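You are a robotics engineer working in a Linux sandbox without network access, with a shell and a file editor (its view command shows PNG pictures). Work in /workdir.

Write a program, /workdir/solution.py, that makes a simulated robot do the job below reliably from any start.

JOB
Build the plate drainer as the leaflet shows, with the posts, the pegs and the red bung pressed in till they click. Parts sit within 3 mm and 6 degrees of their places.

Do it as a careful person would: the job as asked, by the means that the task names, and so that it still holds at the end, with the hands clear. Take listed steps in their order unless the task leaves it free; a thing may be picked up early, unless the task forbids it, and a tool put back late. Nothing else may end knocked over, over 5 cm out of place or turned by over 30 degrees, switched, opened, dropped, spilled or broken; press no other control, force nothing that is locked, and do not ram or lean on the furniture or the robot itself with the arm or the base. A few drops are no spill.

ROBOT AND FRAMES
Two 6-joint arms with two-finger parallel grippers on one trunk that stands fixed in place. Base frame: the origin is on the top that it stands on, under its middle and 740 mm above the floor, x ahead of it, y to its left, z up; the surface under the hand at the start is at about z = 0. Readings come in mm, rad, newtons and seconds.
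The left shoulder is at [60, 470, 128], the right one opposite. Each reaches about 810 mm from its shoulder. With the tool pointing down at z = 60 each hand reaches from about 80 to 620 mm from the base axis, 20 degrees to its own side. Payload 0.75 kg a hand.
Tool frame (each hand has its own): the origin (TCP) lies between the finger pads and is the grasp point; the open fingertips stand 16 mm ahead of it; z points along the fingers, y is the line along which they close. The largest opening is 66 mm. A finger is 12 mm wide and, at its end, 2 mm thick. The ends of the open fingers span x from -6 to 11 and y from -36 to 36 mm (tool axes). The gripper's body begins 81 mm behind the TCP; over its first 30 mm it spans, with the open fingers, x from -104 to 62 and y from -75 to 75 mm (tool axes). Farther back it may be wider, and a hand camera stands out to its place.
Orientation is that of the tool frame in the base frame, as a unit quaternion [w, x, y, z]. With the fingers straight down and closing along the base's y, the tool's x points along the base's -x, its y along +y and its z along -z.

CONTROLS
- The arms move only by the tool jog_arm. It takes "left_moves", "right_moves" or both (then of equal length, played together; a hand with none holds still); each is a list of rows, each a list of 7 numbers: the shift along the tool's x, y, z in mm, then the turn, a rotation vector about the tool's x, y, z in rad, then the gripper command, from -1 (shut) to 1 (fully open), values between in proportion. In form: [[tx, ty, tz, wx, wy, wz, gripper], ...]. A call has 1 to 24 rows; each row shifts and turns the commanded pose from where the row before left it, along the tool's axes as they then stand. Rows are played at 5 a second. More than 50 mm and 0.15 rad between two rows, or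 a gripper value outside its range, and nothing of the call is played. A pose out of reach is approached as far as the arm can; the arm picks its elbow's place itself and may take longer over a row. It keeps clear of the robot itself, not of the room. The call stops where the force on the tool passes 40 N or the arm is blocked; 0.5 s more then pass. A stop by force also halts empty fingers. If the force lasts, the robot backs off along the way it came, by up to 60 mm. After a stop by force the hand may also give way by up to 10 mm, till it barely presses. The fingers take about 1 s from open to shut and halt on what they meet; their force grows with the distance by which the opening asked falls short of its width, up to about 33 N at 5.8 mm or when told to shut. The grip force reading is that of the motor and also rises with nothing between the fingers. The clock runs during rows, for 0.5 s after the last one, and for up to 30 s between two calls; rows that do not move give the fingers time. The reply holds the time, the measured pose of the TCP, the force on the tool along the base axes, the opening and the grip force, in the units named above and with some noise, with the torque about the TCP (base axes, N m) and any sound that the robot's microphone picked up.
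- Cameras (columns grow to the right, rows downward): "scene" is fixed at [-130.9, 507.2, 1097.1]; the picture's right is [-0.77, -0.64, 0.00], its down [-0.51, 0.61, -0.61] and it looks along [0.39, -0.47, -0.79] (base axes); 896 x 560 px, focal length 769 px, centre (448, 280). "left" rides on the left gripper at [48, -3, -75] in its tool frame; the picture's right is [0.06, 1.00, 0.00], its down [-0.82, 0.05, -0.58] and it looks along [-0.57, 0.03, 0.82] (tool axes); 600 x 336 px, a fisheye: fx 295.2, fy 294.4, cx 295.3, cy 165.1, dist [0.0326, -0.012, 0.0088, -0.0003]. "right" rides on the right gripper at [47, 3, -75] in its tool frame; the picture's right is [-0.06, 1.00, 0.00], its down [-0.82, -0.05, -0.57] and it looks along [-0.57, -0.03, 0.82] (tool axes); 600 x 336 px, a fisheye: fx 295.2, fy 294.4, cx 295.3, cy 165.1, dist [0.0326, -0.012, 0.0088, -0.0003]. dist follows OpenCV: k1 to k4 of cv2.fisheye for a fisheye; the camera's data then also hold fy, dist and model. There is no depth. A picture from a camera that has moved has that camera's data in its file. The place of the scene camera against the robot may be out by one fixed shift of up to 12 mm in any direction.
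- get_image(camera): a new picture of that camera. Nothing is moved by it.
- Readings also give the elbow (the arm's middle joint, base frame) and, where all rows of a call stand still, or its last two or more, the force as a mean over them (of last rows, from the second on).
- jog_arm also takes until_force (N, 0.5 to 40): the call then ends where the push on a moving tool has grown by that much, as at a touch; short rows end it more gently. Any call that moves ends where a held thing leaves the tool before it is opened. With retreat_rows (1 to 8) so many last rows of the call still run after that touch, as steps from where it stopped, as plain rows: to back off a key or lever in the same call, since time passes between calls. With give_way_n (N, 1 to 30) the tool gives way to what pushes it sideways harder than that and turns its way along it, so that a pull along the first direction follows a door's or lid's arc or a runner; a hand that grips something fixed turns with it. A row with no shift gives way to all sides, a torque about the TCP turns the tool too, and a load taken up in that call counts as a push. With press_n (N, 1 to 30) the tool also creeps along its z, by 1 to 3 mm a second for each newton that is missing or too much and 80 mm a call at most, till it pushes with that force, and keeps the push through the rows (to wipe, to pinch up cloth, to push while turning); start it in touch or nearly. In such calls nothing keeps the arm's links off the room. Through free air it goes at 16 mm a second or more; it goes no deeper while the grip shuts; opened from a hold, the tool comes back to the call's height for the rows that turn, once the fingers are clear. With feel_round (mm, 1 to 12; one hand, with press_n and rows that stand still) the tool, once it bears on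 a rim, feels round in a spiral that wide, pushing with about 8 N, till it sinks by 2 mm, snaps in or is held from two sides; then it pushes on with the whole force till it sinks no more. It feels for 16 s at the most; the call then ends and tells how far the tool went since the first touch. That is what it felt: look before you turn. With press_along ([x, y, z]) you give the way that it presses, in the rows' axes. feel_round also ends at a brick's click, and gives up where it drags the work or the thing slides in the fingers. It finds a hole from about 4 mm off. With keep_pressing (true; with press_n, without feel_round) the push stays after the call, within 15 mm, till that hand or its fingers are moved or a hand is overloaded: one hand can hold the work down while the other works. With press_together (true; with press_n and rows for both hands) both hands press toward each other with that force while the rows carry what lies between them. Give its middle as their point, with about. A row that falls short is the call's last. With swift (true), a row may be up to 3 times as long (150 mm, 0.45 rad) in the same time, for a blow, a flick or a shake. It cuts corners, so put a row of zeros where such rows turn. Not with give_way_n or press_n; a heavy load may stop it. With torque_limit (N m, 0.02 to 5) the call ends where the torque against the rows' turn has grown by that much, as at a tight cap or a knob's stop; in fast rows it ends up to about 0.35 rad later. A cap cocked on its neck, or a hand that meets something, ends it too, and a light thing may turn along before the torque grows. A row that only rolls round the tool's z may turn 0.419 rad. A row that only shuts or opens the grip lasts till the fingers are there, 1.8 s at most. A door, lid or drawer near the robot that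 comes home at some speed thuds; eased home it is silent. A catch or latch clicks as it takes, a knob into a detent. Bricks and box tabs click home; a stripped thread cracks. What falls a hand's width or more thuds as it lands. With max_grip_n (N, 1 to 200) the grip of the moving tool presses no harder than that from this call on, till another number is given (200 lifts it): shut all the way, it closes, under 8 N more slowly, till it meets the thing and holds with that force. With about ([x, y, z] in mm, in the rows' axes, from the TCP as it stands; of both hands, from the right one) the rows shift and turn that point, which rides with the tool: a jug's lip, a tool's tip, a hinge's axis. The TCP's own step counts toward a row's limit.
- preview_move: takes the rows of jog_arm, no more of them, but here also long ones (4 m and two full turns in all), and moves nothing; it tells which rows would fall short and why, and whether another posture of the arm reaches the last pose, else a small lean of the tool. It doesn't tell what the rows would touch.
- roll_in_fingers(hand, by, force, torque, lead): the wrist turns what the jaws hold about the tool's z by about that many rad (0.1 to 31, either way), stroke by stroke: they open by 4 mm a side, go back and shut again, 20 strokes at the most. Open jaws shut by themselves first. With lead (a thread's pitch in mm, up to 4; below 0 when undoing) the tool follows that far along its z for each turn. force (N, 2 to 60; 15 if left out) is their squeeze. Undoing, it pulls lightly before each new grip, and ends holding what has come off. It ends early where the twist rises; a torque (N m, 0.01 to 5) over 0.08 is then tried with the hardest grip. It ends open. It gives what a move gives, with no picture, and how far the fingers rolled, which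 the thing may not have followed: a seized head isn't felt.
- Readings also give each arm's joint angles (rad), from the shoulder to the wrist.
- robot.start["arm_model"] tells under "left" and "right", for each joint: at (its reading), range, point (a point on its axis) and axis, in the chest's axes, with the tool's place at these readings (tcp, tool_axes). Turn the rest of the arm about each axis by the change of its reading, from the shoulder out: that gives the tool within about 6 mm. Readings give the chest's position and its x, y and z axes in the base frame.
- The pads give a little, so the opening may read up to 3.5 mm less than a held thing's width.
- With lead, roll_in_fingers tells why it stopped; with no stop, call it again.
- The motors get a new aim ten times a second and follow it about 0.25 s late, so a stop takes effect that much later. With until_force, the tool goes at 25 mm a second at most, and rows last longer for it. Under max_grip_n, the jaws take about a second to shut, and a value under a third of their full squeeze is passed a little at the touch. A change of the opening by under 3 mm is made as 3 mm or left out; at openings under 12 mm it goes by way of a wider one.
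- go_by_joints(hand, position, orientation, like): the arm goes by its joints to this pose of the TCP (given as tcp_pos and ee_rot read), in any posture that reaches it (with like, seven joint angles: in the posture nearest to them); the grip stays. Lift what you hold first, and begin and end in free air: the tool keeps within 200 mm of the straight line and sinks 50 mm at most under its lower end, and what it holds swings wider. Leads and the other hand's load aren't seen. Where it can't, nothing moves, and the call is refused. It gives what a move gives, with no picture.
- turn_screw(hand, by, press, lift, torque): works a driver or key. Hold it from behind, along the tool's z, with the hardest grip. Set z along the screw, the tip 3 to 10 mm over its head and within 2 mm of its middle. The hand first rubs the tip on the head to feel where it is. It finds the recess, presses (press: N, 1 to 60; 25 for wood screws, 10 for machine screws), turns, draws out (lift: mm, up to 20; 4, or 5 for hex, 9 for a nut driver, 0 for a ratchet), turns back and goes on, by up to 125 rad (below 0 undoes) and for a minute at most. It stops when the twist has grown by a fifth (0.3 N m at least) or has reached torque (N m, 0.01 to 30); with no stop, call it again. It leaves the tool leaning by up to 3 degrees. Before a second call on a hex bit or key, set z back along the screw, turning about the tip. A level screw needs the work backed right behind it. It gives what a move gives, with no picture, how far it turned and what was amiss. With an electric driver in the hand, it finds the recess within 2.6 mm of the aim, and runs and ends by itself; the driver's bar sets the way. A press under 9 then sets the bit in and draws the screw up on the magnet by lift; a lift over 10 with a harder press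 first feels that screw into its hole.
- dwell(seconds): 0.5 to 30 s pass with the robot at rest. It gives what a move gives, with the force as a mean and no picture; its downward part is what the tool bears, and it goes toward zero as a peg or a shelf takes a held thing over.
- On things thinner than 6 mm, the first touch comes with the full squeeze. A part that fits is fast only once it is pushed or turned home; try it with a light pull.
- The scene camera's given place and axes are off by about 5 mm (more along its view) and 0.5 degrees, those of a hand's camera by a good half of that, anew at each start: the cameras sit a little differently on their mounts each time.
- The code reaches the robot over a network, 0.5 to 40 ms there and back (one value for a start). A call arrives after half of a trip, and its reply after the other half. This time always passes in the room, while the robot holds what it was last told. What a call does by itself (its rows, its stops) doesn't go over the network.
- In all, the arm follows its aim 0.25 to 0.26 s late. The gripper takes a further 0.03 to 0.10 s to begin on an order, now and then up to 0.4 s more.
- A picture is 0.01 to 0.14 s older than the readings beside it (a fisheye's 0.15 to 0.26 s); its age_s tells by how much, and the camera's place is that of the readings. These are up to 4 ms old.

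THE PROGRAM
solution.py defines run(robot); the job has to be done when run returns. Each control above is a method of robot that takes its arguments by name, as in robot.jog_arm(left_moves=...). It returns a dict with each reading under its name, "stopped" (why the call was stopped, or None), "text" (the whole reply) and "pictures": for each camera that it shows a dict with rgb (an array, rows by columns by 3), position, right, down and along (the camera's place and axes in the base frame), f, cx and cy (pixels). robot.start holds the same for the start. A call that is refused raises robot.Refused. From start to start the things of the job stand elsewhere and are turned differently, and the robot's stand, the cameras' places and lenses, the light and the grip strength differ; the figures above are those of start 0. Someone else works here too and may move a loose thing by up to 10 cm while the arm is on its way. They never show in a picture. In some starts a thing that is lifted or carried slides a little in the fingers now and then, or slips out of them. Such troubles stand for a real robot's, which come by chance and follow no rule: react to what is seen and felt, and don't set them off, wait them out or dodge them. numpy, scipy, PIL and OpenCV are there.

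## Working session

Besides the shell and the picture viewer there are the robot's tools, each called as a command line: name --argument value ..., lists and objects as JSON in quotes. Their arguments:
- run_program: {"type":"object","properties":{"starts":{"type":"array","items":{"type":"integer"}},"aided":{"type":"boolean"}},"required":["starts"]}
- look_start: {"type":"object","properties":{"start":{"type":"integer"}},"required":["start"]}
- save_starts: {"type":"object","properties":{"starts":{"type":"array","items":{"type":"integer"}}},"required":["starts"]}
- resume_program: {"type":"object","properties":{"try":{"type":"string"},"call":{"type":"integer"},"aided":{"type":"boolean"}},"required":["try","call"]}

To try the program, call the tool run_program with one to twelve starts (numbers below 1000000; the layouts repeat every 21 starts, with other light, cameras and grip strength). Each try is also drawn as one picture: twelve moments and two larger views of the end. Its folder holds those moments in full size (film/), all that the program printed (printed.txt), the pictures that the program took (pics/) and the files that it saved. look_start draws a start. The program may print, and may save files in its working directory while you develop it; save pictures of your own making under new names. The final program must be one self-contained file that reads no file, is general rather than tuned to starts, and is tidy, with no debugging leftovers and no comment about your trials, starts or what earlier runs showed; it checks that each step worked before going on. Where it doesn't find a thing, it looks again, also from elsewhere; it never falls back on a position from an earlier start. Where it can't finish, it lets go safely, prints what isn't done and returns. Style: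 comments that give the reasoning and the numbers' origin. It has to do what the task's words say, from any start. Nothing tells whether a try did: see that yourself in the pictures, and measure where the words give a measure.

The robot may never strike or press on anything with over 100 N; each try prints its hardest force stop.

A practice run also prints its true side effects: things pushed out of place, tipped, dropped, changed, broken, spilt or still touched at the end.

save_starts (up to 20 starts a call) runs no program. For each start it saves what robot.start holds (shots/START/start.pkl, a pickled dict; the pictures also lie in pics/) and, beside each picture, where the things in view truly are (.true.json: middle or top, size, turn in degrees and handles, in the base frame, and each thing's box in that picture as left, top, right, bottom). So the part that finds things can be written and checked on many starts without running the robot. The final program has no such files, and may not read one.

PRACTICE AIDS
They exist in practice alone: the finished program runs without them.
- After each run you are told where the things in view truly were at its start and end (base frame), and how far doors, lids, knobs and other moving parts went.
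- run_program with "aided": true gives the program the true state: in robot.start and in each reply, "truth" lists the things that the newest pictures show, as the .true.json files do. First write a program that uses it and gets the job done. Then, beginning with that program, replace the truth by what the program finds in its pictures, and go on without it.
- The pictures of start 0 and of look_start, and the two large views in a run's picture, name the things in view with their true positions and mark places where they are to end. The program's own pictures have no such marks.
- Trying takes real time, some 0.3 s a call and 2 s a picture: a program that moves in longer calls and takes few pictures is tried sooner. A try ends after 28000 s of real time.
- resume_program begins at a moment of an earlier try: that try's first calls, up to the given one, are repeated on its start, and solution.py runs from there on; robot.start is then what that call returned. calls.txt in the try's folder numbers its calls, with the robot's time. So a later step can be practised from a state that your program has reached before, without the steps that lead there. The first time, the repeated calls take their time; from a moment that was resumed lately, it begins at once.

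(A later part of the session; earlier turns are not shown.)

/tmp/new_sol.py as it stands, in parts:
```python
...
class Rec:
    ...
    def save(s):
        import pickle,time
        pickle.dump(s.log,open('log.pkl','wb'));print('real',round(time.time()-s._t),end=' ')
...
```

```bash
cd /workdir && md5sum solution.py && ls runs | grep '^032' && ls runs/032_start151 && ls runs/032_start151/film && cat runs/032_start151/printed.txt | head -50
```

```text
99c7ba875f4051fc6056d3730baf52b4  solution.py
032_start146
032_start147
032_start148
032_start149
032_start150
032_start151
032_start152
032_start153
032_start154
032_start155
032_start156
032_start157
calls.txt
film
film.png
pics
printed.txt
solution.py
00_0s.png
01_63s.png
02_103s.png
03_152s.png
04_210s.png
05_293s.png
06_367s.png
07_508s.png
08_697s.png
09_864s.png
10_1011s.png
11_1134s.png
Fitting a bung: the bung does not sit right.
```

```bash
cd /workdir && wc -l solution.py && head -5 runs/032_start151/calls.txt && wc -l runs/032_start151/calls.txt && grep -n -i -E "stop|force" runs/032_start151/calls.txt | head -20
```

```text
2695 solution.py
1 2.5 s jog_arm
2 4.0 s jog_arm
3 4.1 s get_image
4 5.4 s jog_arm
5 5.4 s get_image
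873 runs/032_start151/calls.txt
```

```bash
cd /workdir && python3 - <<'E'
from PIL import Image
import glob
for s in (146,151):
    print(Image.open(f'runs/032_start{s}/film.png').size, Image.open(glob.glob(f'runs/032_start{s}/film/11_*')[0]).size)
E
ls runs/032_start151/pics | tail -8; ls runs/032_start151/pics | wc -l
```

```text
(1280, 1000) (640, 400)
(1280, 1000) (640, 400)
921_left.json
921_left.png
922_right.json
922_right.png
925_left.json
925_left.png
926_right.json
926_right.png
346
```

View /workdir/runs/032_start151/film.png

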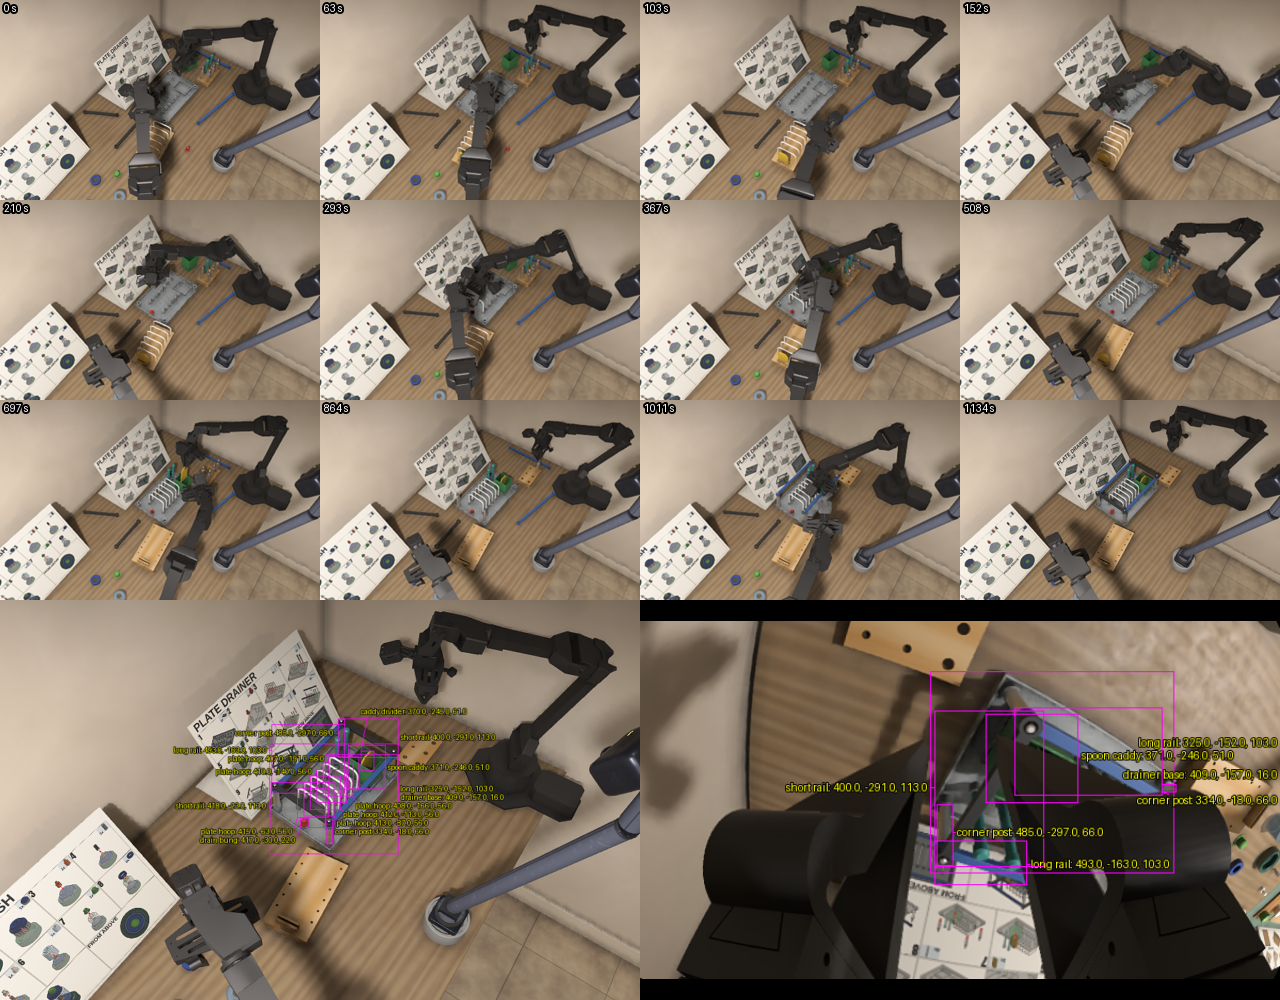

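```bash
cd /workdir && for s in 146 147 148 149 150 151 152 153 154 155 156 157; do echo $s $(ls runs/032_start$s/pics/*scene.png | tail -1) $(ls runs/032_start$s/pics/*.png | sort -t/ -k4 -n | tail -4 | xargs -n1 basename); done; tail -12 runs/032_start151/calls.txt; grep -n "^def \|^class " solution.py | wc -l; tail -90 solution.py
```

```text
146 runs/032_start146/pics/000_scene.png 939_left.png 940_right.png 944_left.png 945_right.png
147 runs/032_start147/pics/000_scene.png 796_left.png 797_right.png 801_left.png 802_right.png
148 runs/032_start148/pics/000_scene.png 862_left.png 863_right.png 866_left.png 867_right.png
149 runs/032_start149/pics/000_scene.png 801_left.png 802_right.png 805_left.png 806_right.png
150 runs/032_start150/pics/000_scene.png 836_left.png 837_right.png 840_left.png 841_right.png
151 runs/032_start151/pics/000_scene.png 921_left.png 922_right.png 925_left.png 926_right.png
152 runs/032_start152/pics/000_scene.png 853_left.png 854_right.png 857_left.png 858_right.png
153 runs/032_start153/pics/000_scene.png 956_left.png 957_right.png 960_left.png 961_right.png
154 runs/032_start154/pics/000_scene.png 842_left.png 843_right.png 846_left.png 847_right.png
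155 runs/032_start155/pics/000_scene.png 822_left.png 823_right.png 826_left.png 827_right.png
156 runs/032_start156/pics/000_scene.png 795_left.png 796_right.png 799_left.png 800_right.png
157 runs/032_start157/pics/000_scene.png 880_left.png 881_right.png 884_left.png 885_right.png
862 1120.4 s jog_arm
863 1121.3 s jog_arm
864 1122.3 s jog_arm
865 1123.4 s jog_arm
866 1123.4 s get_image
867 1123.4 s get_image
868 1126.3 s jog_arm
869 1127.8 s jog_arm
870 1127.8 s get_image
871 1127.8 s get_image
872 1132.1 s jog_arm
873 1133.6 s jog_arm
70

    def seats(self, base):
        """The leaflet's steps, in order."""
        yield Seat(BUNG, base, shift(*DRAIN, 9), 7)
        for x in HOOP_XS:
            yield Seat(HOOP, base, shift(x, 0, 8), 24)
        for socket in PEG_SOCKETS:
            yield Seat(PEG, base, shift(*socket, 8), 18)
        yield Seat(CADDY, base, shift(*FENCE, 8), 14)
        yield Seat(DIVIDER, self.all(CADDY)[0], shift(z=4) @ spin(Z, 90 * DEG), 80.7, 77)
        for corner in CORNERS:
            yield Seat(POST, base, shift(*corner, 10), 18)
        for y in (84, -84):
            yield Seat(LONG_RAIL, base, shift(0, y, 98), 22)
        for x in (-134, 134):
            yield Seat(SHORT_RAIL, base, shift(x, 0, 108) @ spin(Z, 90 * DEG), 12)

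    def at_hand(self, seat):
        """The parts to choose from for a seat. A holder that is lost and needed is looked for first."""
        parts = [part for part in self.all(seat.kind) if part not in self.fitted]
        # A part that was begun with, and is in a hand or astray, is dealt with before any other.
        parts = [part for part in parts if part.taken] or parts
        for thing in [seat.holder.root] + [part.root for part in parts if part.root is not part]:
            if thing.lost:
                self.hunt(thing)
        return parts

    def secure(self, part, seat, clicked):
        """Make sure that a part is home. A click tells so; else it has to show there, within 2 mm."""
        for presses_left in (2, 1, 0):
            if clicked:
                return
            aside, above, lean = self.inspect(part, seat)
            if aside > 2.5 or above > seat.depth - 2 or not (part.kind.presses and presses_left):
                break
            clicked = self.press_home(part)
        if max(aside, above) > 2.2 or lean > 5 * DEG:
            raise Trouble(f"the {part.kind.name} does not sit right")

    def recover(self):
        """After any trouble: see what the hands still hold, and draw empty ones back from what they are close to."""
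        for arm in self.arms:
            with suppress(Trouble):
                for part in self.contents(arm):
                    self.check_grip(part)
            with suppress(Trouble):
                hand = moved_balls(arm.place, self.load(arm))
                if not self.contents(arm) and arm.grasp and min(self.space(arm).gap(hand, FAR), *hand[:, 2]) < FAR / 2:
                    self.withdraw(arm)

    def install(self, seat):
        self.hold, self.setbacks = None, []
        for tries_left in range(9, -1, -1):
            try:
                part, turn = self.fetch(self.at_hand(seat), seat)
                self.secure(part, seat, self.fit(part, seat, turn))
                part.fast = bool(part.kind.presses)
                return self.fitted.append(part)
            except Trouble as trouble:
                print(f"Fitting a {seat.kind.name}: {trouble}.")
                self.setbacks.append(self.hold)
                self.recover()
                if not tries_left or isinstance(trouble, Missing):
                    raise

    def build(self):
        for seat in self.seats(self.survey()):
            self.install(seat)

    def finish(self):
        """Let go of whatever is still held, and take both hands away."""
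        for arm in self.arms:
            with suppress(Trouble):
                for part in self.contents(arm):
                    self.lay_down(part)
            with suppress(Trouble):
                self.park(arm)

    def left_over(self):
        counts = {kind.name: count - sum(part.kind is kind for part in self.fitted) for kind, count in KIT.items()}
        return ", ".join(f"{name} ({count})" for name, count in counts.items() if count)


def run(robot):
    builder = Builder(robot)
    try:
        builder.build()
    except Trouble as trouble:
        print(f"Not done, since {trouble}. Still to be fitted: {builder.left_over()}.")
    builder.finish()
```

```bash
cd /workdir && mkdir -p chk && python3 - <<'E'
from PIL import Image, ImageDraw
import glob
starts=list(range(146,158))
for k in range(2):
    M=Image.new('RGB',(1800,1344))
    for i,s in enumerate(starts[6*k:6*k+6]):
        fs=sorted(glob.glob(f'runs/032_start{s}/pics/*.png'),key=lambda f:int(f.split('/')[-1].split('_')[0]))[-2:]
        for j,f in enumerate(fs):
            im=Image.open(f).convert('RGB'); ImageDraw.Draw(im).text((5,5),f'{s} {f.split("/")[-1]}',fill=(255,255,0))
            n=2*i+j
            M.paste(im,((n%3)*600,(n//3)*336))
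    M.save(f'chk/last_hand_{k}.png')
M=Image.new('RGB',(1280,2400))
import numpy as np
M=Image.new('RGB',(1800,1500))
for i,s in enumerate(starts):
    im=Image.open(glob.glob(f'runs/032_start{s}/film/11_*')[0]).convert('RGB').resize((600,375),Image.LANCZOS)
    ImageDraw.Draw(im).text((5,5),str(s),fill=(255,0,0))
    M.paste(im,((i%3)*600,(i//3)*375))
M.save('chk/ends.png')
E
```

```text
(no output)
```

View /workdir/chk/ends.png

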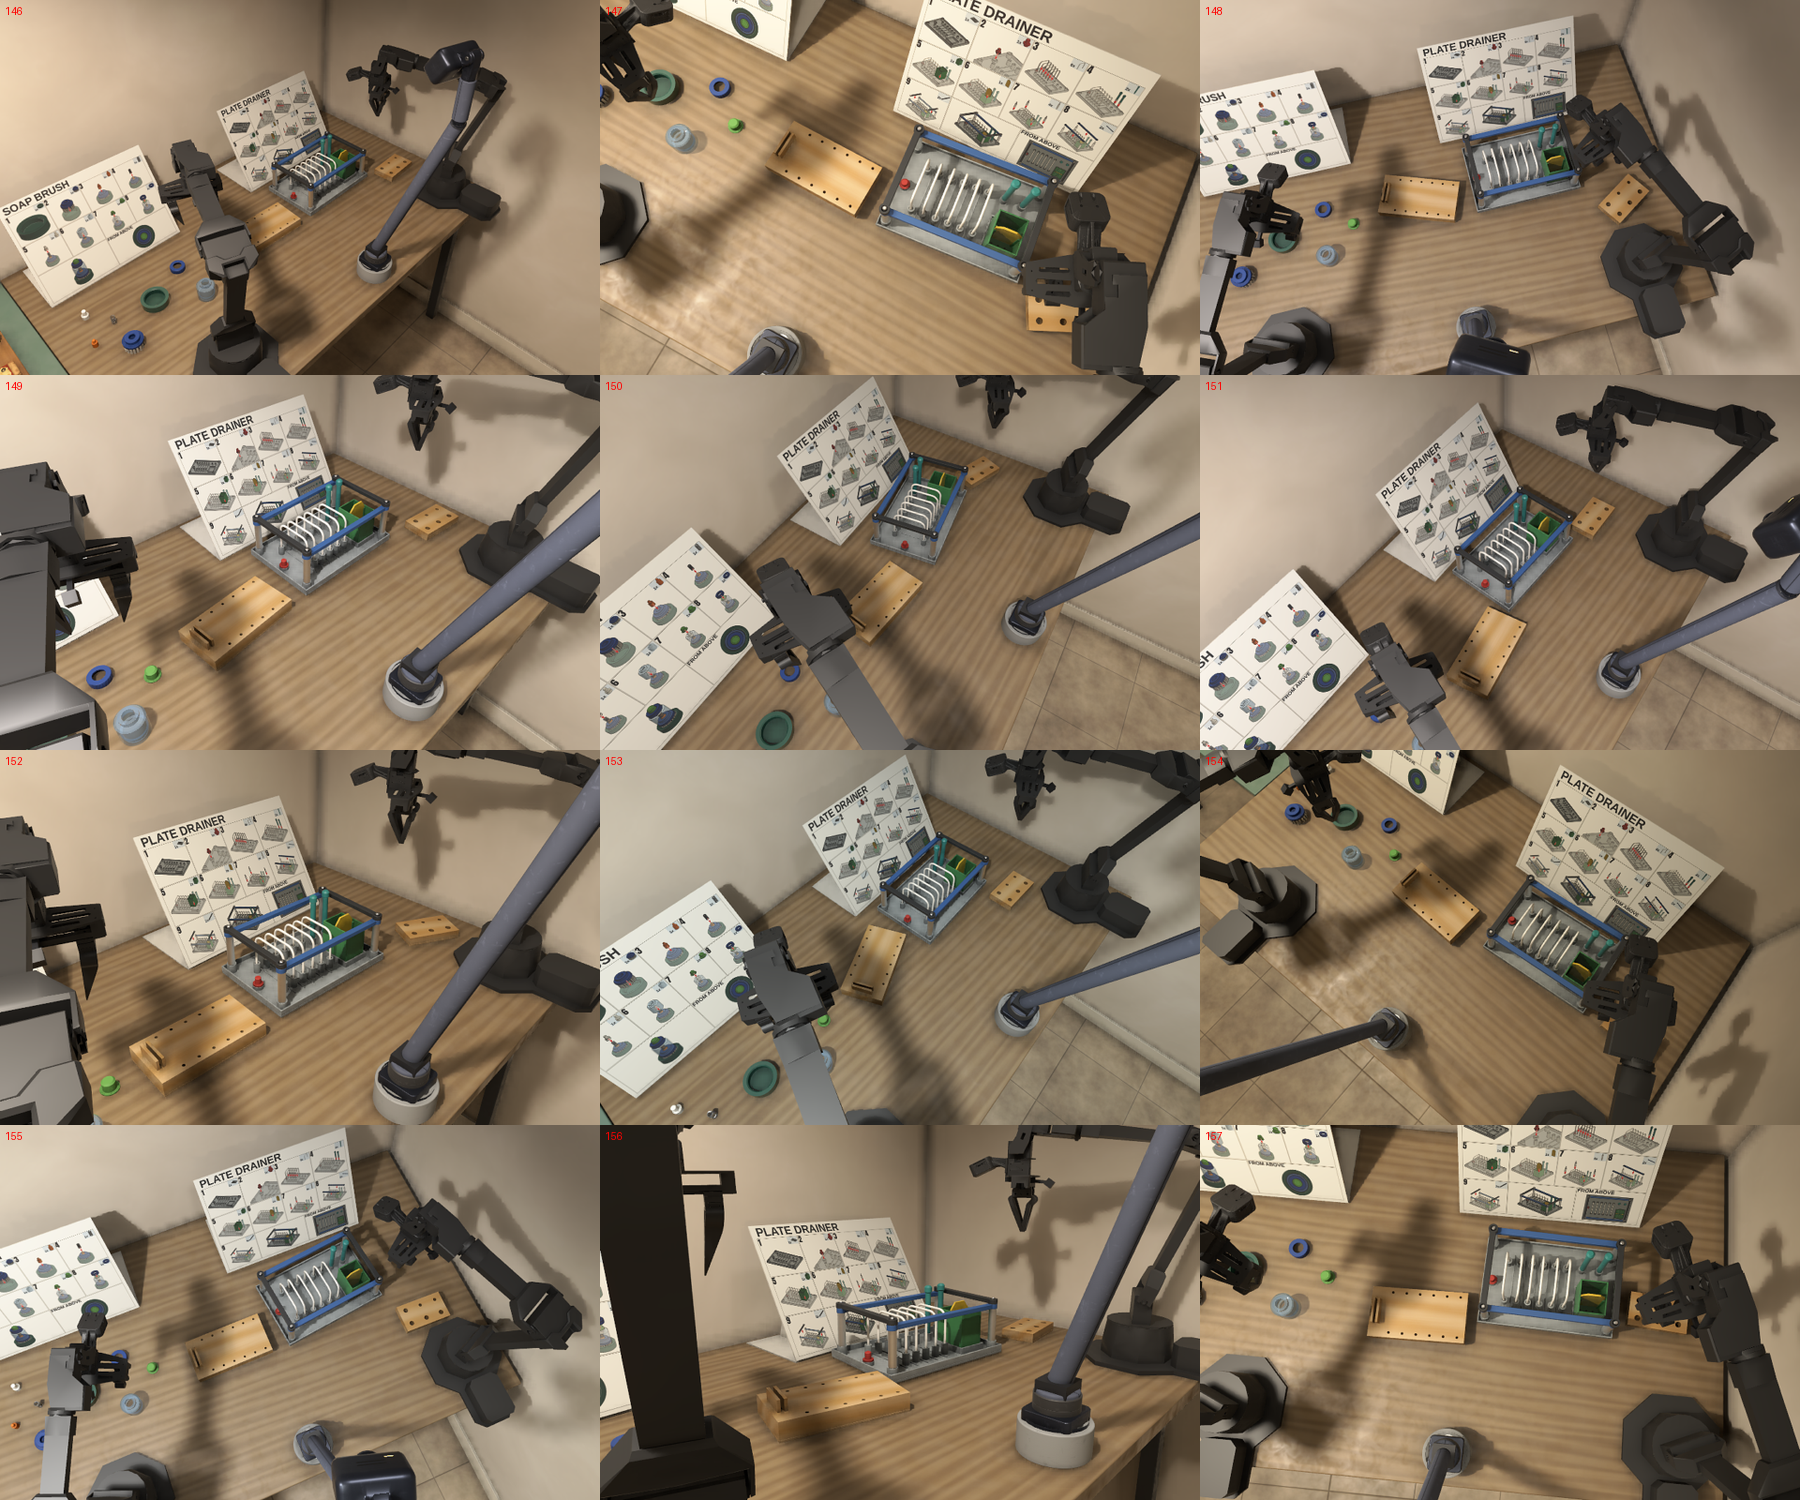

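View /workdir/chk/last_hand_0.png

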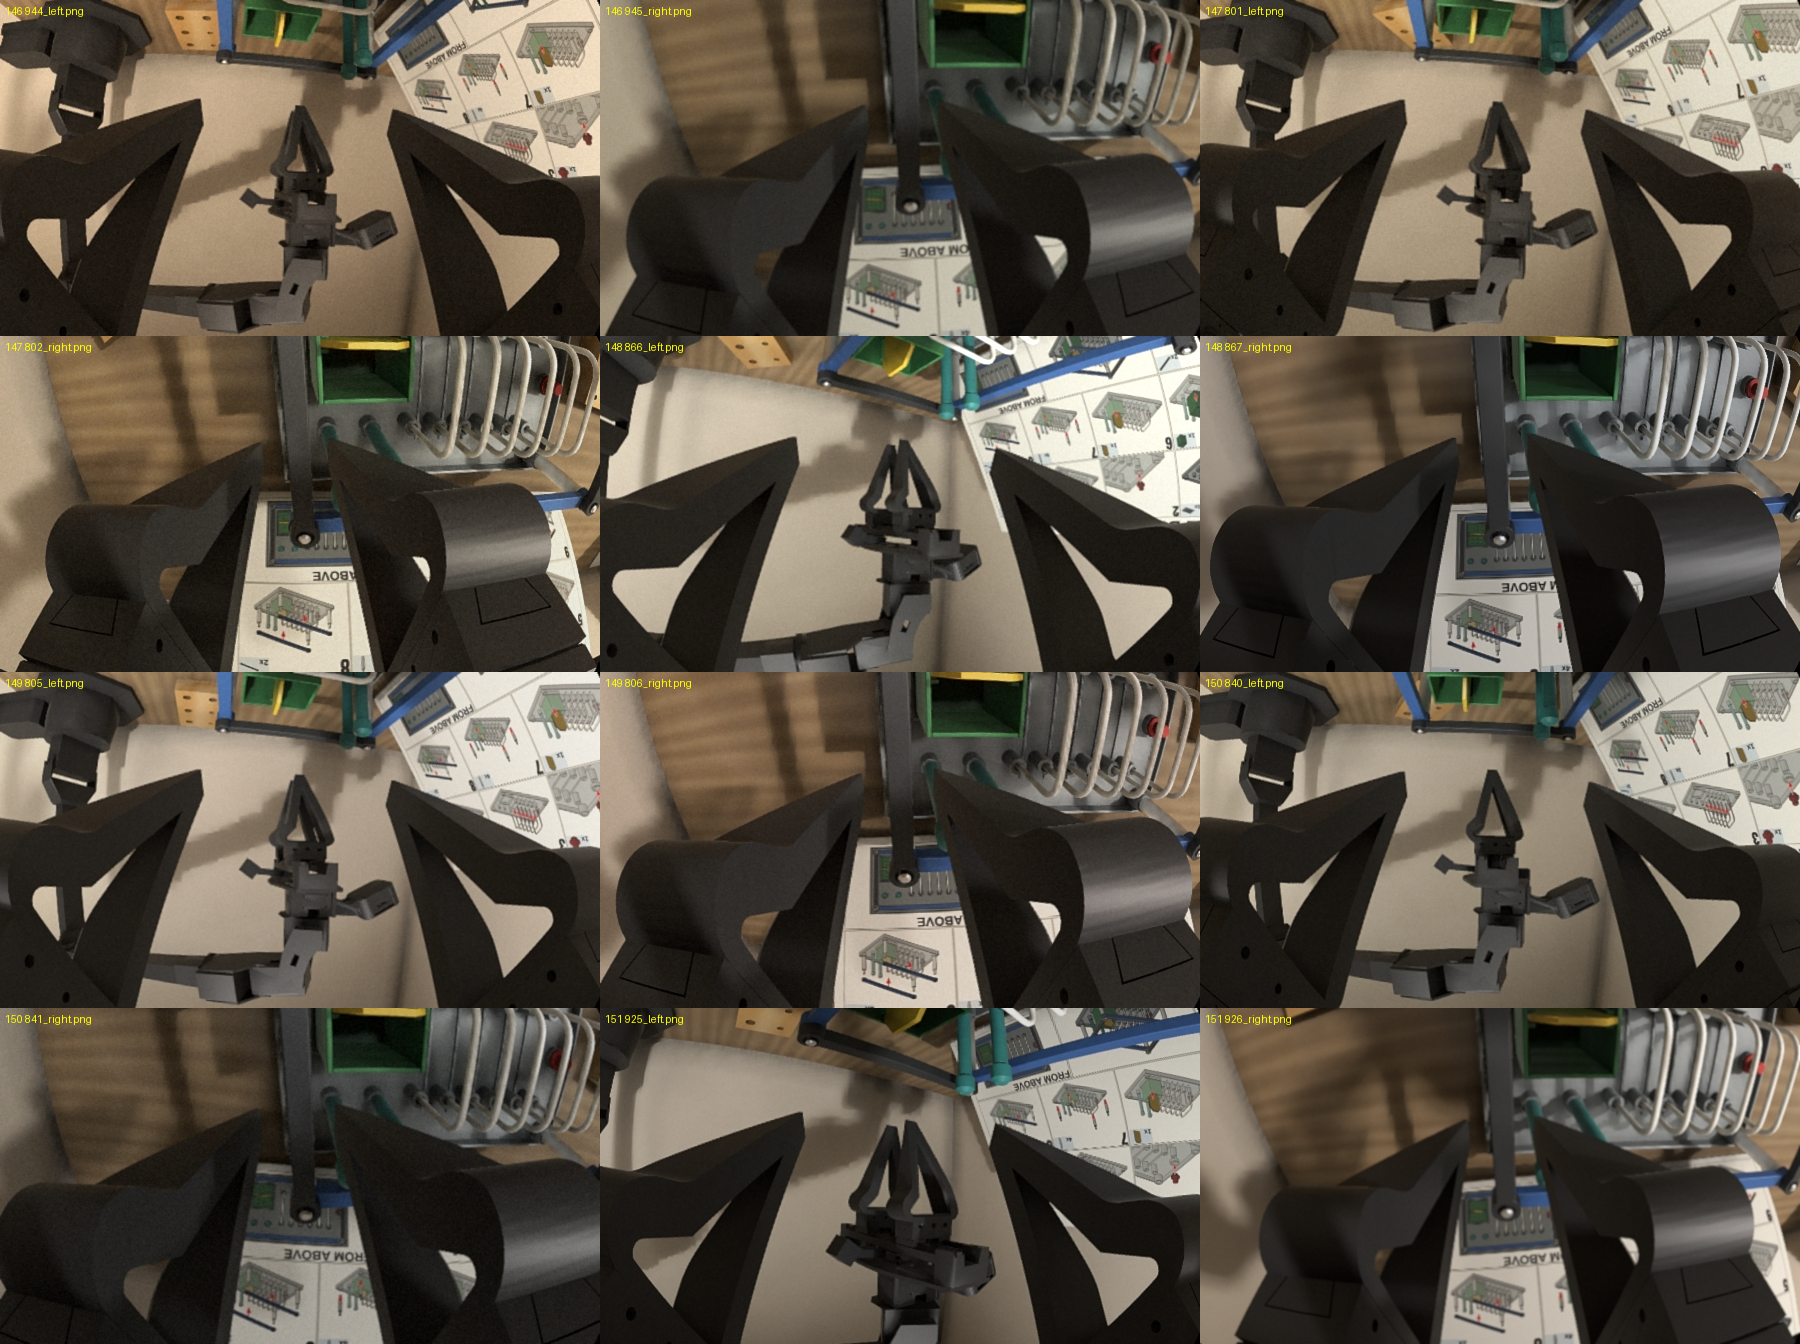

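```bash
cd /workdir && grep -n -i "click\|snap" solution.py | head -40; ls runs/032_start146; ls runs | tail -30; ls
```

```text
12:- A part counts as fitted when it has clicked, or shows in its place once it is let go of.
883:    presses: where the shut fingers bear on it, if it has to click. berth: extra room to give it.
1064:        self.opening, self.clicked, self.grasp, self.last_photo, self.wood = OPEN, False, None, None, None
1179:            self.clicked |= "snap" in reply["text"]
1466:    """A snapshot of what one arm has to keep clear of."""
2229:                if now[2] - height < 1.2 or arm.clicked:
2235:        """Push down till a click, till so many newtons, or till the tool has sunk by `travel`."""
2238:            if arm.clicked or arm.push > most - 1 or reference[2, 3] - arm.place[2, 3] > travel:
2261:        """Put the held part into its seat and let go of it. Returns whether it clicked."""
2269:        viewpoints, arm.clicked = [], False
2281:                    if arm.clicked or self.shows_in(part, seat, seat.depth - 3 if kind.presses else 4, viewpoints):
2290:        self.chart.enter(part, spread(0.2, 0.3) if arm.clicked else spread((0.7, 0.7, 3), 1.2))
2292:        return arm.clicked
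2338:        """Bear on a part that stands in its socket with the fingers' ends. Returns whether it clicked."""
2347:        arm.clicked = False
2351:        return arm.clicked
2633:    def secure(self, part, seat, clicked):
2634:        """Make sure that a part is home. A click tells so; else it has to show there, within 2 mm."""
2636:            if clicked:
2641:            clicked = self.press_home(part)
calls.txt
film
film.png
pics
printed.txt
solution.py
029_start1
029_start130
029_start9
030_start130
030_start135
030_start136
030_start137
030_start138
030_start139
030_start140
030_start141
030_start142
030_start143
030_start144
030_start145
031_start15
031_start16
031_start4
032_start146
032_start147
032_start148
032_start149
032_start150
032_start151
032_start152
032_start153
032_start154
032_start155
032_start156
032_start157
__pycache__
an1.py
an10.py
an11.py
an12.py
an2.py
an3.py
an4.py
an5.py
an6.py
an7.py
an8.py
an9.py
b0.pkl
b1.pkl
b2.pkl
bad_B.pkl
bad_C.pkl
bad_L.pkl
bad_S.pkl
build.sh
chk
drop.py
ds.py
dv.py
e.py
e1.py
e2.py
e3.py
ed.py
fake.py
fr.pkl
geo.py
hs.py
hz.py
jl.py
k0.pkl
kin0.py
lay.py
lg.py
lib0.py
lw.py
m1.py
m2.py
m3.py
m4.py
m5.py
mc.py
mc2.py
mdl.py
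mont.py
none.py
o1.txt
o2.txt
old
ov.py
pics
plan.py
plan2.py
plan3.py
plan4.py
plan5.py
pm.py
prep.py
prof.py
rec.py
rp.py
rq.py
runs
shots
skip.py
solution.py
src
st.py
start0
t1.py
t10.py
t11.py
t12.py
t13.py
t2.py
t20.py
t21.py
t22.py
t23.py
t24.py
t25.py
t26.py
t27.py
t28.py
t29.py
t3.py
t30.py
t31.py
t32.py
t33.py
t34.py
t35.py
t36.py
t37.py
t38.py
t39.py
t4.py
t40.py
t41.py
t42.py
t43.py
t44.py
t45.py
t46.py
t5.py
t6.py
t7.py
t8.py
t9.py
tr.py
v
views.pkl
x0.py
x1.py
x2.py
x3.py
x3b.py
xt.py
```

```bash
cd /workdir && ls runs/030_start135; cat rec.py | head -60; cat build.sh; diff <(cat runs/030_start135/solution.py) solution.py | head -150
```

```text
calls.txt
film
film.png
im
log.pkl
ov
pics
printed.txt
solution.py
trace.txt
class Rec:
    """Development wrapper: records every call and reply."""
    def __init__(s,robot):
        import time
        s._r=robot;s.start=robot.start;s.Refused=robot.Refused;s.log=[('start',{},s._strip(robot.start))];s._t=time.time()
    def _strip(s,o):
        o=dict(o);o['pictures']={c:{k:v for k,v in p.items() if k!='rgb'} for c,p in o.get('pictures',{}).items()};return o
    def __getattr__(s,n):
        def f(**k):
            o=getattr(s._r,n)(**k);s.log.append((n,k,s._strip(o)))
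            for c,p in o.get('pictures',{}).items():
                import cv2,os
                os.makedirs('im',exist_ok=True);cv2.imwrite(f'im/{len(s.log)-1:04d}_{c}.png',p['rgb'][...,::-1])
            return o
        return f
    def save(s):
        import pickle,time
        pickle.dump(s.log,open('log.pkl','wb'));print('real',round(time.time()-s._t),end=' ')
import os,time,pickle,traceback
np.set_printoptions(suppress=True,linewidth=200,precision=2)
_LOG=[None]
def note(*a):
    if _LOG[0] is None:_LOG[0]=open('trace.txt','w',buffering=1)
    print(*a,file=_LOG[0])
_accept=Bench.accept
def _accept2(B,t,fits,least):
    es=[six_of(inverse(inverse(f.photo.camera)@t.place)@f.place) for f in fits];r=_accept(B,t,fits,least)
    for f,e in zip(fits,es):
        ph=f.photo;note(f'   [{ph.n}] {ph.arm.side[0]} {t.kind.name} n={f.count} s={f.support:.2f}',e[:3].round(1),(e[3:]/DEG).round(1),'' if r[ph] else 'REJECTED')
        ph.shown=getattr(ph,'shown',[])+[t];snap(B,ph,ph.shown)
    return r
Bench.accept=_accept2
_photo=Arm.photograph
def _photo2(a):
    p=_photo(a);p.n=len(a.robot.log)-1
    if _B:snap(_B[-1],p,[])
    return p
_B=[];_init=Bench.__init__
def _init2(B,r):_init(B,r);_B.append(B)
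Bench.__init__=_init2
Arm.photograph=_photo2
def snap(B,ph,things):
    os.makedirs('ov',exist_ok=True)
    pickle.dump(dict(side=ph.arm.side,cam=ph.camera,clear=cv2.imencode('.png',ph.clear)[1],things=[(t.kind.name,t.place,t in things or t.holder in things and t.holder.kind in PACKED) for t in B.things]),open(f'ov/{ph.n:04d}.pkl','wb'))
_REF=[None]
_play=Arm.play
def _play2(a,commands,**k):
    try:_play(a,commands,**k)
    finally:
        o=a.robot.log[-1][2];said=' | '.join(l for l in o['text'].split('\n') if not l.startswith(('left','right','clock','chest','stops so')))
        if _REF[0] and _REF[0][0] is a:
            e=_REF[0][1]();note(f'    {len(a.robot.log)-1}',e.round(1),'F',np.array(o.get(a.side+'_mean force',o[a.side+'_contact_force'])).round(1),'gap',a.gap,'lag',((a.command-a.angles)*1e3).round().astype(int),said)
        elif said:note(f'    {len(a.robot.log)-1}',a.side,said)
Arm.play=_play2
def traced(cls,name,ref=None):
    f=getattr(cls,name)
    def g(B,*a,**k):
        def d(x):
            if isinstance(x,(Thing,Seat)):return x.kind.name
            if isinstance(x,Arm):return x.side
#!/bin/bash
# usage: build.sh [experiment file]; without it the final program is built
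cd /workdir
if [ -n "$1" ]; then cat src/*.py rec.py "$@" > solution.py; else cat src/*.py > solution.py; fi
python3 -m py_compile solution.py
29a30
> 
648a650
> 
953c955,956
<                [(z * Z, Y, 50.6) for z in (15, 48)] + [((0, y, z), X, 3.8) for y, z in ((0, 8), (18, 15), (18, 65), (0, 90))],
---
>                [(z * Z, Y, 50.6) for z in (15, 48)]
>                + [((0, y, z), X, 3.8) for y, z in ((0, 8), (18, 15), (18, 65), (0, 90))],
1457c1460,1462
<     return balls if part is None else np.vstack([balls, moved_balls(part.seat if seat is None else seat, part.kind.shape.balls)])
---
>     if part is None:
>         return balls
>     return np.vstack([balls, moved_balls(part.seat if seat is None else seat, part.kind.shape.balls)])
1687a1693
> 
1714c1720,1721
<         shifts = random.choice(self.cells, len(turns), p=weights / weights.sum()) - turns.apply(random.choice(points, len(turns)))
---
>         shifts = random.choice(self.cells, len(turns), p=weights / weights.sum())
>         shifts -= turns.apply(random.choice(points, len(turns)))
1768c1775,1776
<         halo = np.vstack([Shape.between(a, b, sum(high[:2] - low[:2]) / 14)[0] for a, b in zip(corners, np.roll(corners, 1, 0))])
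---
>         halo = np.vstack([Shape.between(a, b, sum(high[:2] - low[:2]) / 14)[0]
>                           for a, b in zip(corners, np.roll(corners, 1, 0))])
1775c1783,1784
<             if score > 0.1 and self.vacant(thing, place) and sum(np.linalg.norm((place - p)[:2, 3]) < 30 for _, p in kept) < 5:
---
>             repeats = sum(np.linalg.norm((place - other)[:2, 3]) < 30 for _, other in kept)
>             if score > 0.1 and repeats < 5 and self.vacant(thing, place):
1837a1847
>             others = [other.place for other in self.known if other.kind is LEAFLET]
1839c1849
<                        if all(np.linalg.norm((place - other.place)[:2, 3]) > 433 for other in self.known if other.kind is LEAFLET)]
---
>                        if all(np.linalg.norm((place - other)[:2, 3]) > 433 for other in others)]
1909c1919,1920
<         return ((near and self.rummage(holder, photos, guesses)) or self.find(holder, photos)) and self.confirm(holder, photos)
---
>         found = (near and self.rummage(holder, photos, guesses)) or self.find(holder, photos)
>         return found and self.confirm(holder, photos)
1971c1982,1983
<             if thing.holder is None and thing.kind not in (TRUNK, ROOM, LEAFLET, BASE) and (thing.lost or not self.confirm(thing)):
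---
>             loose = thing.holder is None and thing.kind not in (TRUNK, ROOM, LEAFLET, BASE)
>             if loose and (thing.lost or not self.confirm(thing)):
2158c2170
<         trials = []
---
>         searches = []
2163,2164c2175,2176
<             trials.append((sum(fit.merit for fit in fits) - mm / 2, fits, self.chart.covariance.copy()))
<             if mm > slip and all(fit.support > 0.5 for fit in max(trials, key=lambda trial: trial[0])[1]):
---
>             searches.append((sum(fit.merit for fit in fits) - mm / 2, fits, self.chart.covariance.copy()))
>             if mm > slip and all(fit.support > 0.5 for fit in max(searches, key=lambda search: search[0])[1]):
2166c2178
<         _, fits, self.chart.covariance = max(trials, key=lambda trial: trial[0])
---
>         _, fits, self.chart.covariance = max(searches, key=lambda search: search[0])
2376,2377c2388,2392
<             found = [(cost + fittings[arm].get(grasp, (0,))[0], arm, part, grasp, turn) for arm in self.arms for part in parts
<                      for grasp, (cost, turn) in self.holds(arm, part, part.place, self.rise(part), grasps_of(arm, part)).items()]
---
>             found = []
>             for arm, part in product(self.arms, parts):
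>                 holds = self.holds(arm, part, part.place, self.rise(part), grasps_of(arm, part))
>                 found += [(cost + fittings[arm].get(grasp, (0,))[0], arm, part, grasp, turn)
>                           for grasp, (cost, turn) in holds.items()]
2462c2477,2478
<                 far = min(abs(np.linalg.norm(moved(places[-1], shape.middle) - arm.chain.points[0]) - HANDY) for arm in self.arms)
---
>                 middle = moved(places[-1], shape.middle)
>                 far = min(abs(np.linalg.norm(middle - arm.chain.points[0]) - HANDY) for arm in self.arms)
2466,2467c2482,2484
<                 end = shift(*steps[-1][:2]) @ part.place @ poise.tool
<                 if all(spaces[arm].stretch(end, other, shut) for other in (part.place @ poise.tool, end @ shift(z=-STANDOFF))):
---
>                 start = part.place @ poise.tool
>                 end = shift(*steps[-1][:2]) @ start
>                 if spaces[arm].stretch(end, start, shut) and spaces[arm].stretch(end, end @ shift(z=-STANDOFF), shut):
2519c2536,2537
<         spots = sorted(self.handy_spots(arm)[:150], key=lambda spot: -space.gap(np.array([[*spot[1:], 20, 0]]), shape.radius + 40))
---
>         spots = sorted(self.handy_spots(arm)[:150],
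>                        key=lambda spot: -space.gap(np.array([[*spot[1:], 20, 0]]), shape.radius + 40))
2678,2767d2695
< class Rec:
<     """Development wrapper: records every call and reply."""
<     def __init__(s,robot):
<         import time
<         s._r=robot;s.start=robot.start;s.Refused=robot.Refused;s.log=[('start',{},s._strip(robot.start))];s._t=time.time()
<     def _strip(s,o):
<         o=dict(o);o['pictures']={c:{k:v for k,v in p.items() if k!='rgb'} for c,p in o.get('pictures',{}).items()};return o
<     def __getattr__(s,n):
<         def f(**k):
<             o=getattr(s._r,n)(**k);s.log.append((n,k,s._strip(o)))
<             for c,p in o.get('pictures',{}).items():
<                 import cv2,os
<                 os.makedirs('im',exist_ok=True);cv2.imwrite(f'im/{len(s.log)-1:04d}_{c}.png',p['rgb'][...,::-1])
<             return o
<         return f
<     def save(s):
<         import pickle,time
<         pickle.dump(s.log,open('log.pkl','wb'));print('real',round(time.time()-s._t),end=' ')
< import os,time,pickle,traceback
< np.set_printoptions(suppress=True,linewidth=200,precision=2)
< _LOG=[None]
< def note(*a):
<     if _LOG[0] is None:_LOG[0]=open('trace.txt','w',buffering=1)
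<     print(*a,file=_LOG[0])
< _accept=Bench.accept
< def _accept2(B,t,fits,least):
<     es=[six_of(inverse(inverse(f.photo.camera)@t.place)@f.place) for f in fits];r=_accept(B,t,fits,least)
<     for f,e in zip(fits,es):
<         ph=f.photo;note(f'   [{ph.n}] {ph.arm.side[0]} {t.kind.name} n={f.count} s={f.support:.2f}',e[:3].round(1),(e[3:]/DEG).round(1),'' if r[ph] else 'REJECTED')
<         ph.shown=getattr(ph,'shown',[])+[t];snap(B,ph,ph.shown)
<     return r
< Bench.accept=_accept2
< _photo=Arm.photograph
< def _photo2(a):
<     p=_photo(a);p.n=len(a.robot.log)-1
<     if _B:snap(_B[-1],p,[])
<     return p
< _B=[];_init=Bench.__init__
< def _init2(B,r):_init(B,r);_B.append(B)
< Bench.__init__=_init2
< Arm.photograph=_photo2
< def snap(B,ph,things):
<     os.makedirs('ov',exist_ok=True)
<     pickle.dump(dict(side=ph.arm.side,cam=ph.camera,clear=cv2.imencode('.png',ph.clear)[1],things=[(t.kind.name,t.place,t in things or t.holder in things and t.holder.kind in PACKED) for t in B.things]),open(f'ov/{ph.n:04d}.pkl','wb'))
< _REF=[None]
< _play=Arm.play
< def _play2(a,commands,**k):
<     try:_play(a,commands,**k)
<     finally:
<         o=a.robot.log[-1][2];said=' | '.join(l for l in o['text'].split('\n') if not l.startswith(('left','right','clock','chest','stops so')))
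<         if _REF[0] and _REF[0][0] is a:
<             e=_REF[0][1]();note(f'    {len(a.robot.log)-1}',e.round(1),'F',np.array(o.get(a.side+'_mean force',o[a.side+'_contact_force'])).round(1),'gap',a.gap,'lag',((a.command-a.angles)*1e3).round().astype(int),said)
<         elif said:note(f'    {len(a.robot.log)-1}',a.side,said)
< Arm.play=_play2
< def traced(cls,name,ref=None):
<     f=getattr(cls,name)
<     def g(B,*a,**k):
<         def d(x):
<             if isinstance(x,(Thing,Seat)):return x.kind.name
<             if isinstance(x,Arm):return x.side
<             if isinstance(x,Grasp):return 'grasp'+str([(K.grasps+K.offers+K.presses).index(x) for K in KINDS_ if x in K.grasps+K.offers+K.presses])
```

```bash
cd /workdir && sed -n 2215,2355p solution.py
```

```text
            if (above < 5 and abs(miss()[:, :2]).max() < 0.5) or (above < 7 and arm.push > 6):
                break
        height = min(miss()[:, 2].mean(), seat.depth + 3)
        while height > stop:
            free, height = miss().mean(0), max(height - (2 if height > seat.throat - 2 else 6), stop)
            arm.creep(goal(height), tips)
            now = miss().mean(0)
            # The wrist is soft: a part that bears on the rim is pushed aside before much force shows.
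            if part.kind.slender and now[2] > seat.throat - 10 and (arm.push > 5.5 or np.hypot(*now[:2]) > 3):
                return np.r_[free[:2], seat.depth]
            if arm.push > 6 and height > stop:
                # A chamfer may yet lead it in; aiming deeper instead would push it aside.
                self.press(arm, 12, 2.5)
                height = miss()[:, 2].mean()
                if now[2] - height < 1.2 or arm.clicked:
                    return np.r_[free[:2], now[2]]
        return miss().mean(0)

    @staticmethod
    def press(arm, most, travel):
        """Push down till a click, till so many newtons, or till the tool has sunk by `travel`."""
        reference = arm.place
        for _ in range(12):
            if arm.clicked or arm.push > most - 1 or reference[2, 3] - arm.place[2, 3] > travel:
                break
            arm.bear_down(reference, min(6, most + 1 - arm.push))
        arm.relieve(reference)

    @staticmethod
    def likeliest(misses, play):
        """Where to aim. The pictures are good to about 0.8 mm, and the spots round a miss are less
        likely; but the arm's steps scatter as much, so one miss proves little."""
        spots = np.mgrid[-4:4.1:0.2, -4:4.1:0.2].transpose(1, 2, 0)
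        odds = 1 / (1 + dots(spots, spots) / 4) ** 3
        for miss in misses:
            odds *= 1 - 0.75 * np.exp(-(((spots - miss) / play) ** 4).sum(2))
        return spots.reshape(-1, 2)[cv2.GaussianBlur(odds, (0, 0), 0.8 / 0.2).argmax()]

    def way_in(self, part, seat):
        """Which way round the held part is best brought to a seat, or None if the hand can't get there."""
        arm = part.holder
        space = self.space(arm, other_angles=self.parking(self.other(arm)))
        visits = space.visits(seat.place, part.kind, arm.grasp, part.seat, seat.depth + self.CLEAR)
        return visits[0][1] if visits else None

    def fit(self, part, seat, turn):
        """Put the held part into its seat and let go of it. Returns whether it clicked."""
        arm, kind, misses, aim = part.holder, part.kind, [], np.zeros(2)

        def goal(height=seat.depth + 14):
            return seat.place @ turn @ shift(*aim, height) @ inverse(part.seat)

        self.park(self.other(arm))
        self.travel(arm, arm.solve(goal(seat.depth + self.CLEAR)))
        viewpoints, arm.clicked = [], False
        for attempt in range(12):
            if attempt % 3 == 0:
                viewpoints.append(self.watch(part, viewpoints))
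            aim = self.likeliest(misses, kind.play)
            self.line_up(part, seat, goal, viewpoints)
            try:
                *aside, height = self.lower(part, goal, seat, min(6, seat.depth - 3) if kind.presses else -1.5)
                misses.append(aim + aside)
                if height < max(seat.throat - 4, 8):
                    self.press(arm, *((33, 13) if kind.presses else (12, height - 0.7)))
                    # A part can also swing aside in the fingers, which the readings wouldn't tell.
                    if arm.clicked or self.shows_in(part, seat, seat.depth - 3 if kind.presses else 4, viewpoints):
                        break
            except Trouble:
                self.check_grip(part)
            arm.go(shift(z=goal(seat.depth + 16)[2, 3] - arm.place[2, 3]) @ arm.place, speed=60)
            self.chart.loosen(part, self.slip(part, 1.5))
        else:
            raise Trouble(f"the {kind.name} does not go in")
        part.holder, part.seat = seat.holder, seat.where @ turn
        self.chart.enter(part, spread(0.2, 0.3) if arm.clicked else spread((0.7, 0.7, 3), 1.2))
        self.withdraw(arm)
        return arm.clicked

    def shows_in(self, part, seat, height, viewpoints):
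        """Whether both cameras now show the held part in line with its seat, and at most so high above it."""
        for looks_left in (2, 1, 0):
            photos = [self.other(part.holder).photograph(), part.holder.photograph()]
            self.track(seat.holder, photos)
            seen, (aside, above, _) = self.sight(part, photos, 2), seat.misfit(part)
            # Beside a socket a tip is 10 mm off or more, beside the divider's groove 6 mm.
            if aside > 2 + 2 * min(part.kind.play) or above > height:
                break
            if seen and all(seen.values()):
                return True
            if looks_left:
                viewpoints.append(self.watch(part, viewpoints))
        return False

    def check_grip(self, part):
        """If the fingers shut on nothing, chart the part as lost and give up the step."""
        part.holder.open_to(0)
        if part.holder.gap < 0.7:
            self.lose(part, "slipped out of the fingers")

    def set_down(self, part, place):
        """Put the held part on the table and let go of it."""
        arm = part.holder

        def goal(height):
            return shift(z=height) @ place @ inverse(part.seat)

        self.travel(arm, arm.solve(goal(self.CLEAR + 10)))
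        self.sight(part, [arm.photograph()], 1)
        arm.go(goal(14), speed=60)
        for height in (9, 6, 3.5, 1.5, 0, -1.5, -3):
            arm.creep(goal(height), self.PADS)
            if height < 6 and arm.push > 5.5:
                break
        part.holder, part.seat = None, part.place
        if part.kind.stands and tilt(part.place) < 10 * DEG:
            part.seat = on_table(*part.place[:2, 3], heading(part.place))
        else:
            part.lost = True        # there is no telling how it will come to rest
        self.chart.enter(part, flat(2, 3))
        self.withdraw(arm)

    def press_home(self, part):
        """Bear on a part that stands in its socket with the fingers' ends. Returns whether it clicked."""
        options = [(cost, arm, grasp, turn) for arm in self.arms
                   for grasp, (cost, turn) in self.holds(arm, part, part.place, 0, part.kind.presses).items()]
        if not options:
            raise Trouble(f"the {part.kind.name} can't be reached to be pressed")
        _, arm, arm.grasp, turn = min(options, key=lambda option: option[0])
        self.park(self.other(arm))
        self.reach_for(arm, part, arm.grasp, turn)
        arm.open_to(0)
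        arm.clicked = False
        with suppress(Trouble):
            self.press(arm, 36, 16)
        self.withdraw(arm)
        return arm.clicked

    def inspect(self, part, seat):
        """Measure a part that has been let go of against its seat."""
        if part not in self.track(part, [arm.photograph() for arm in self.arms]):
```

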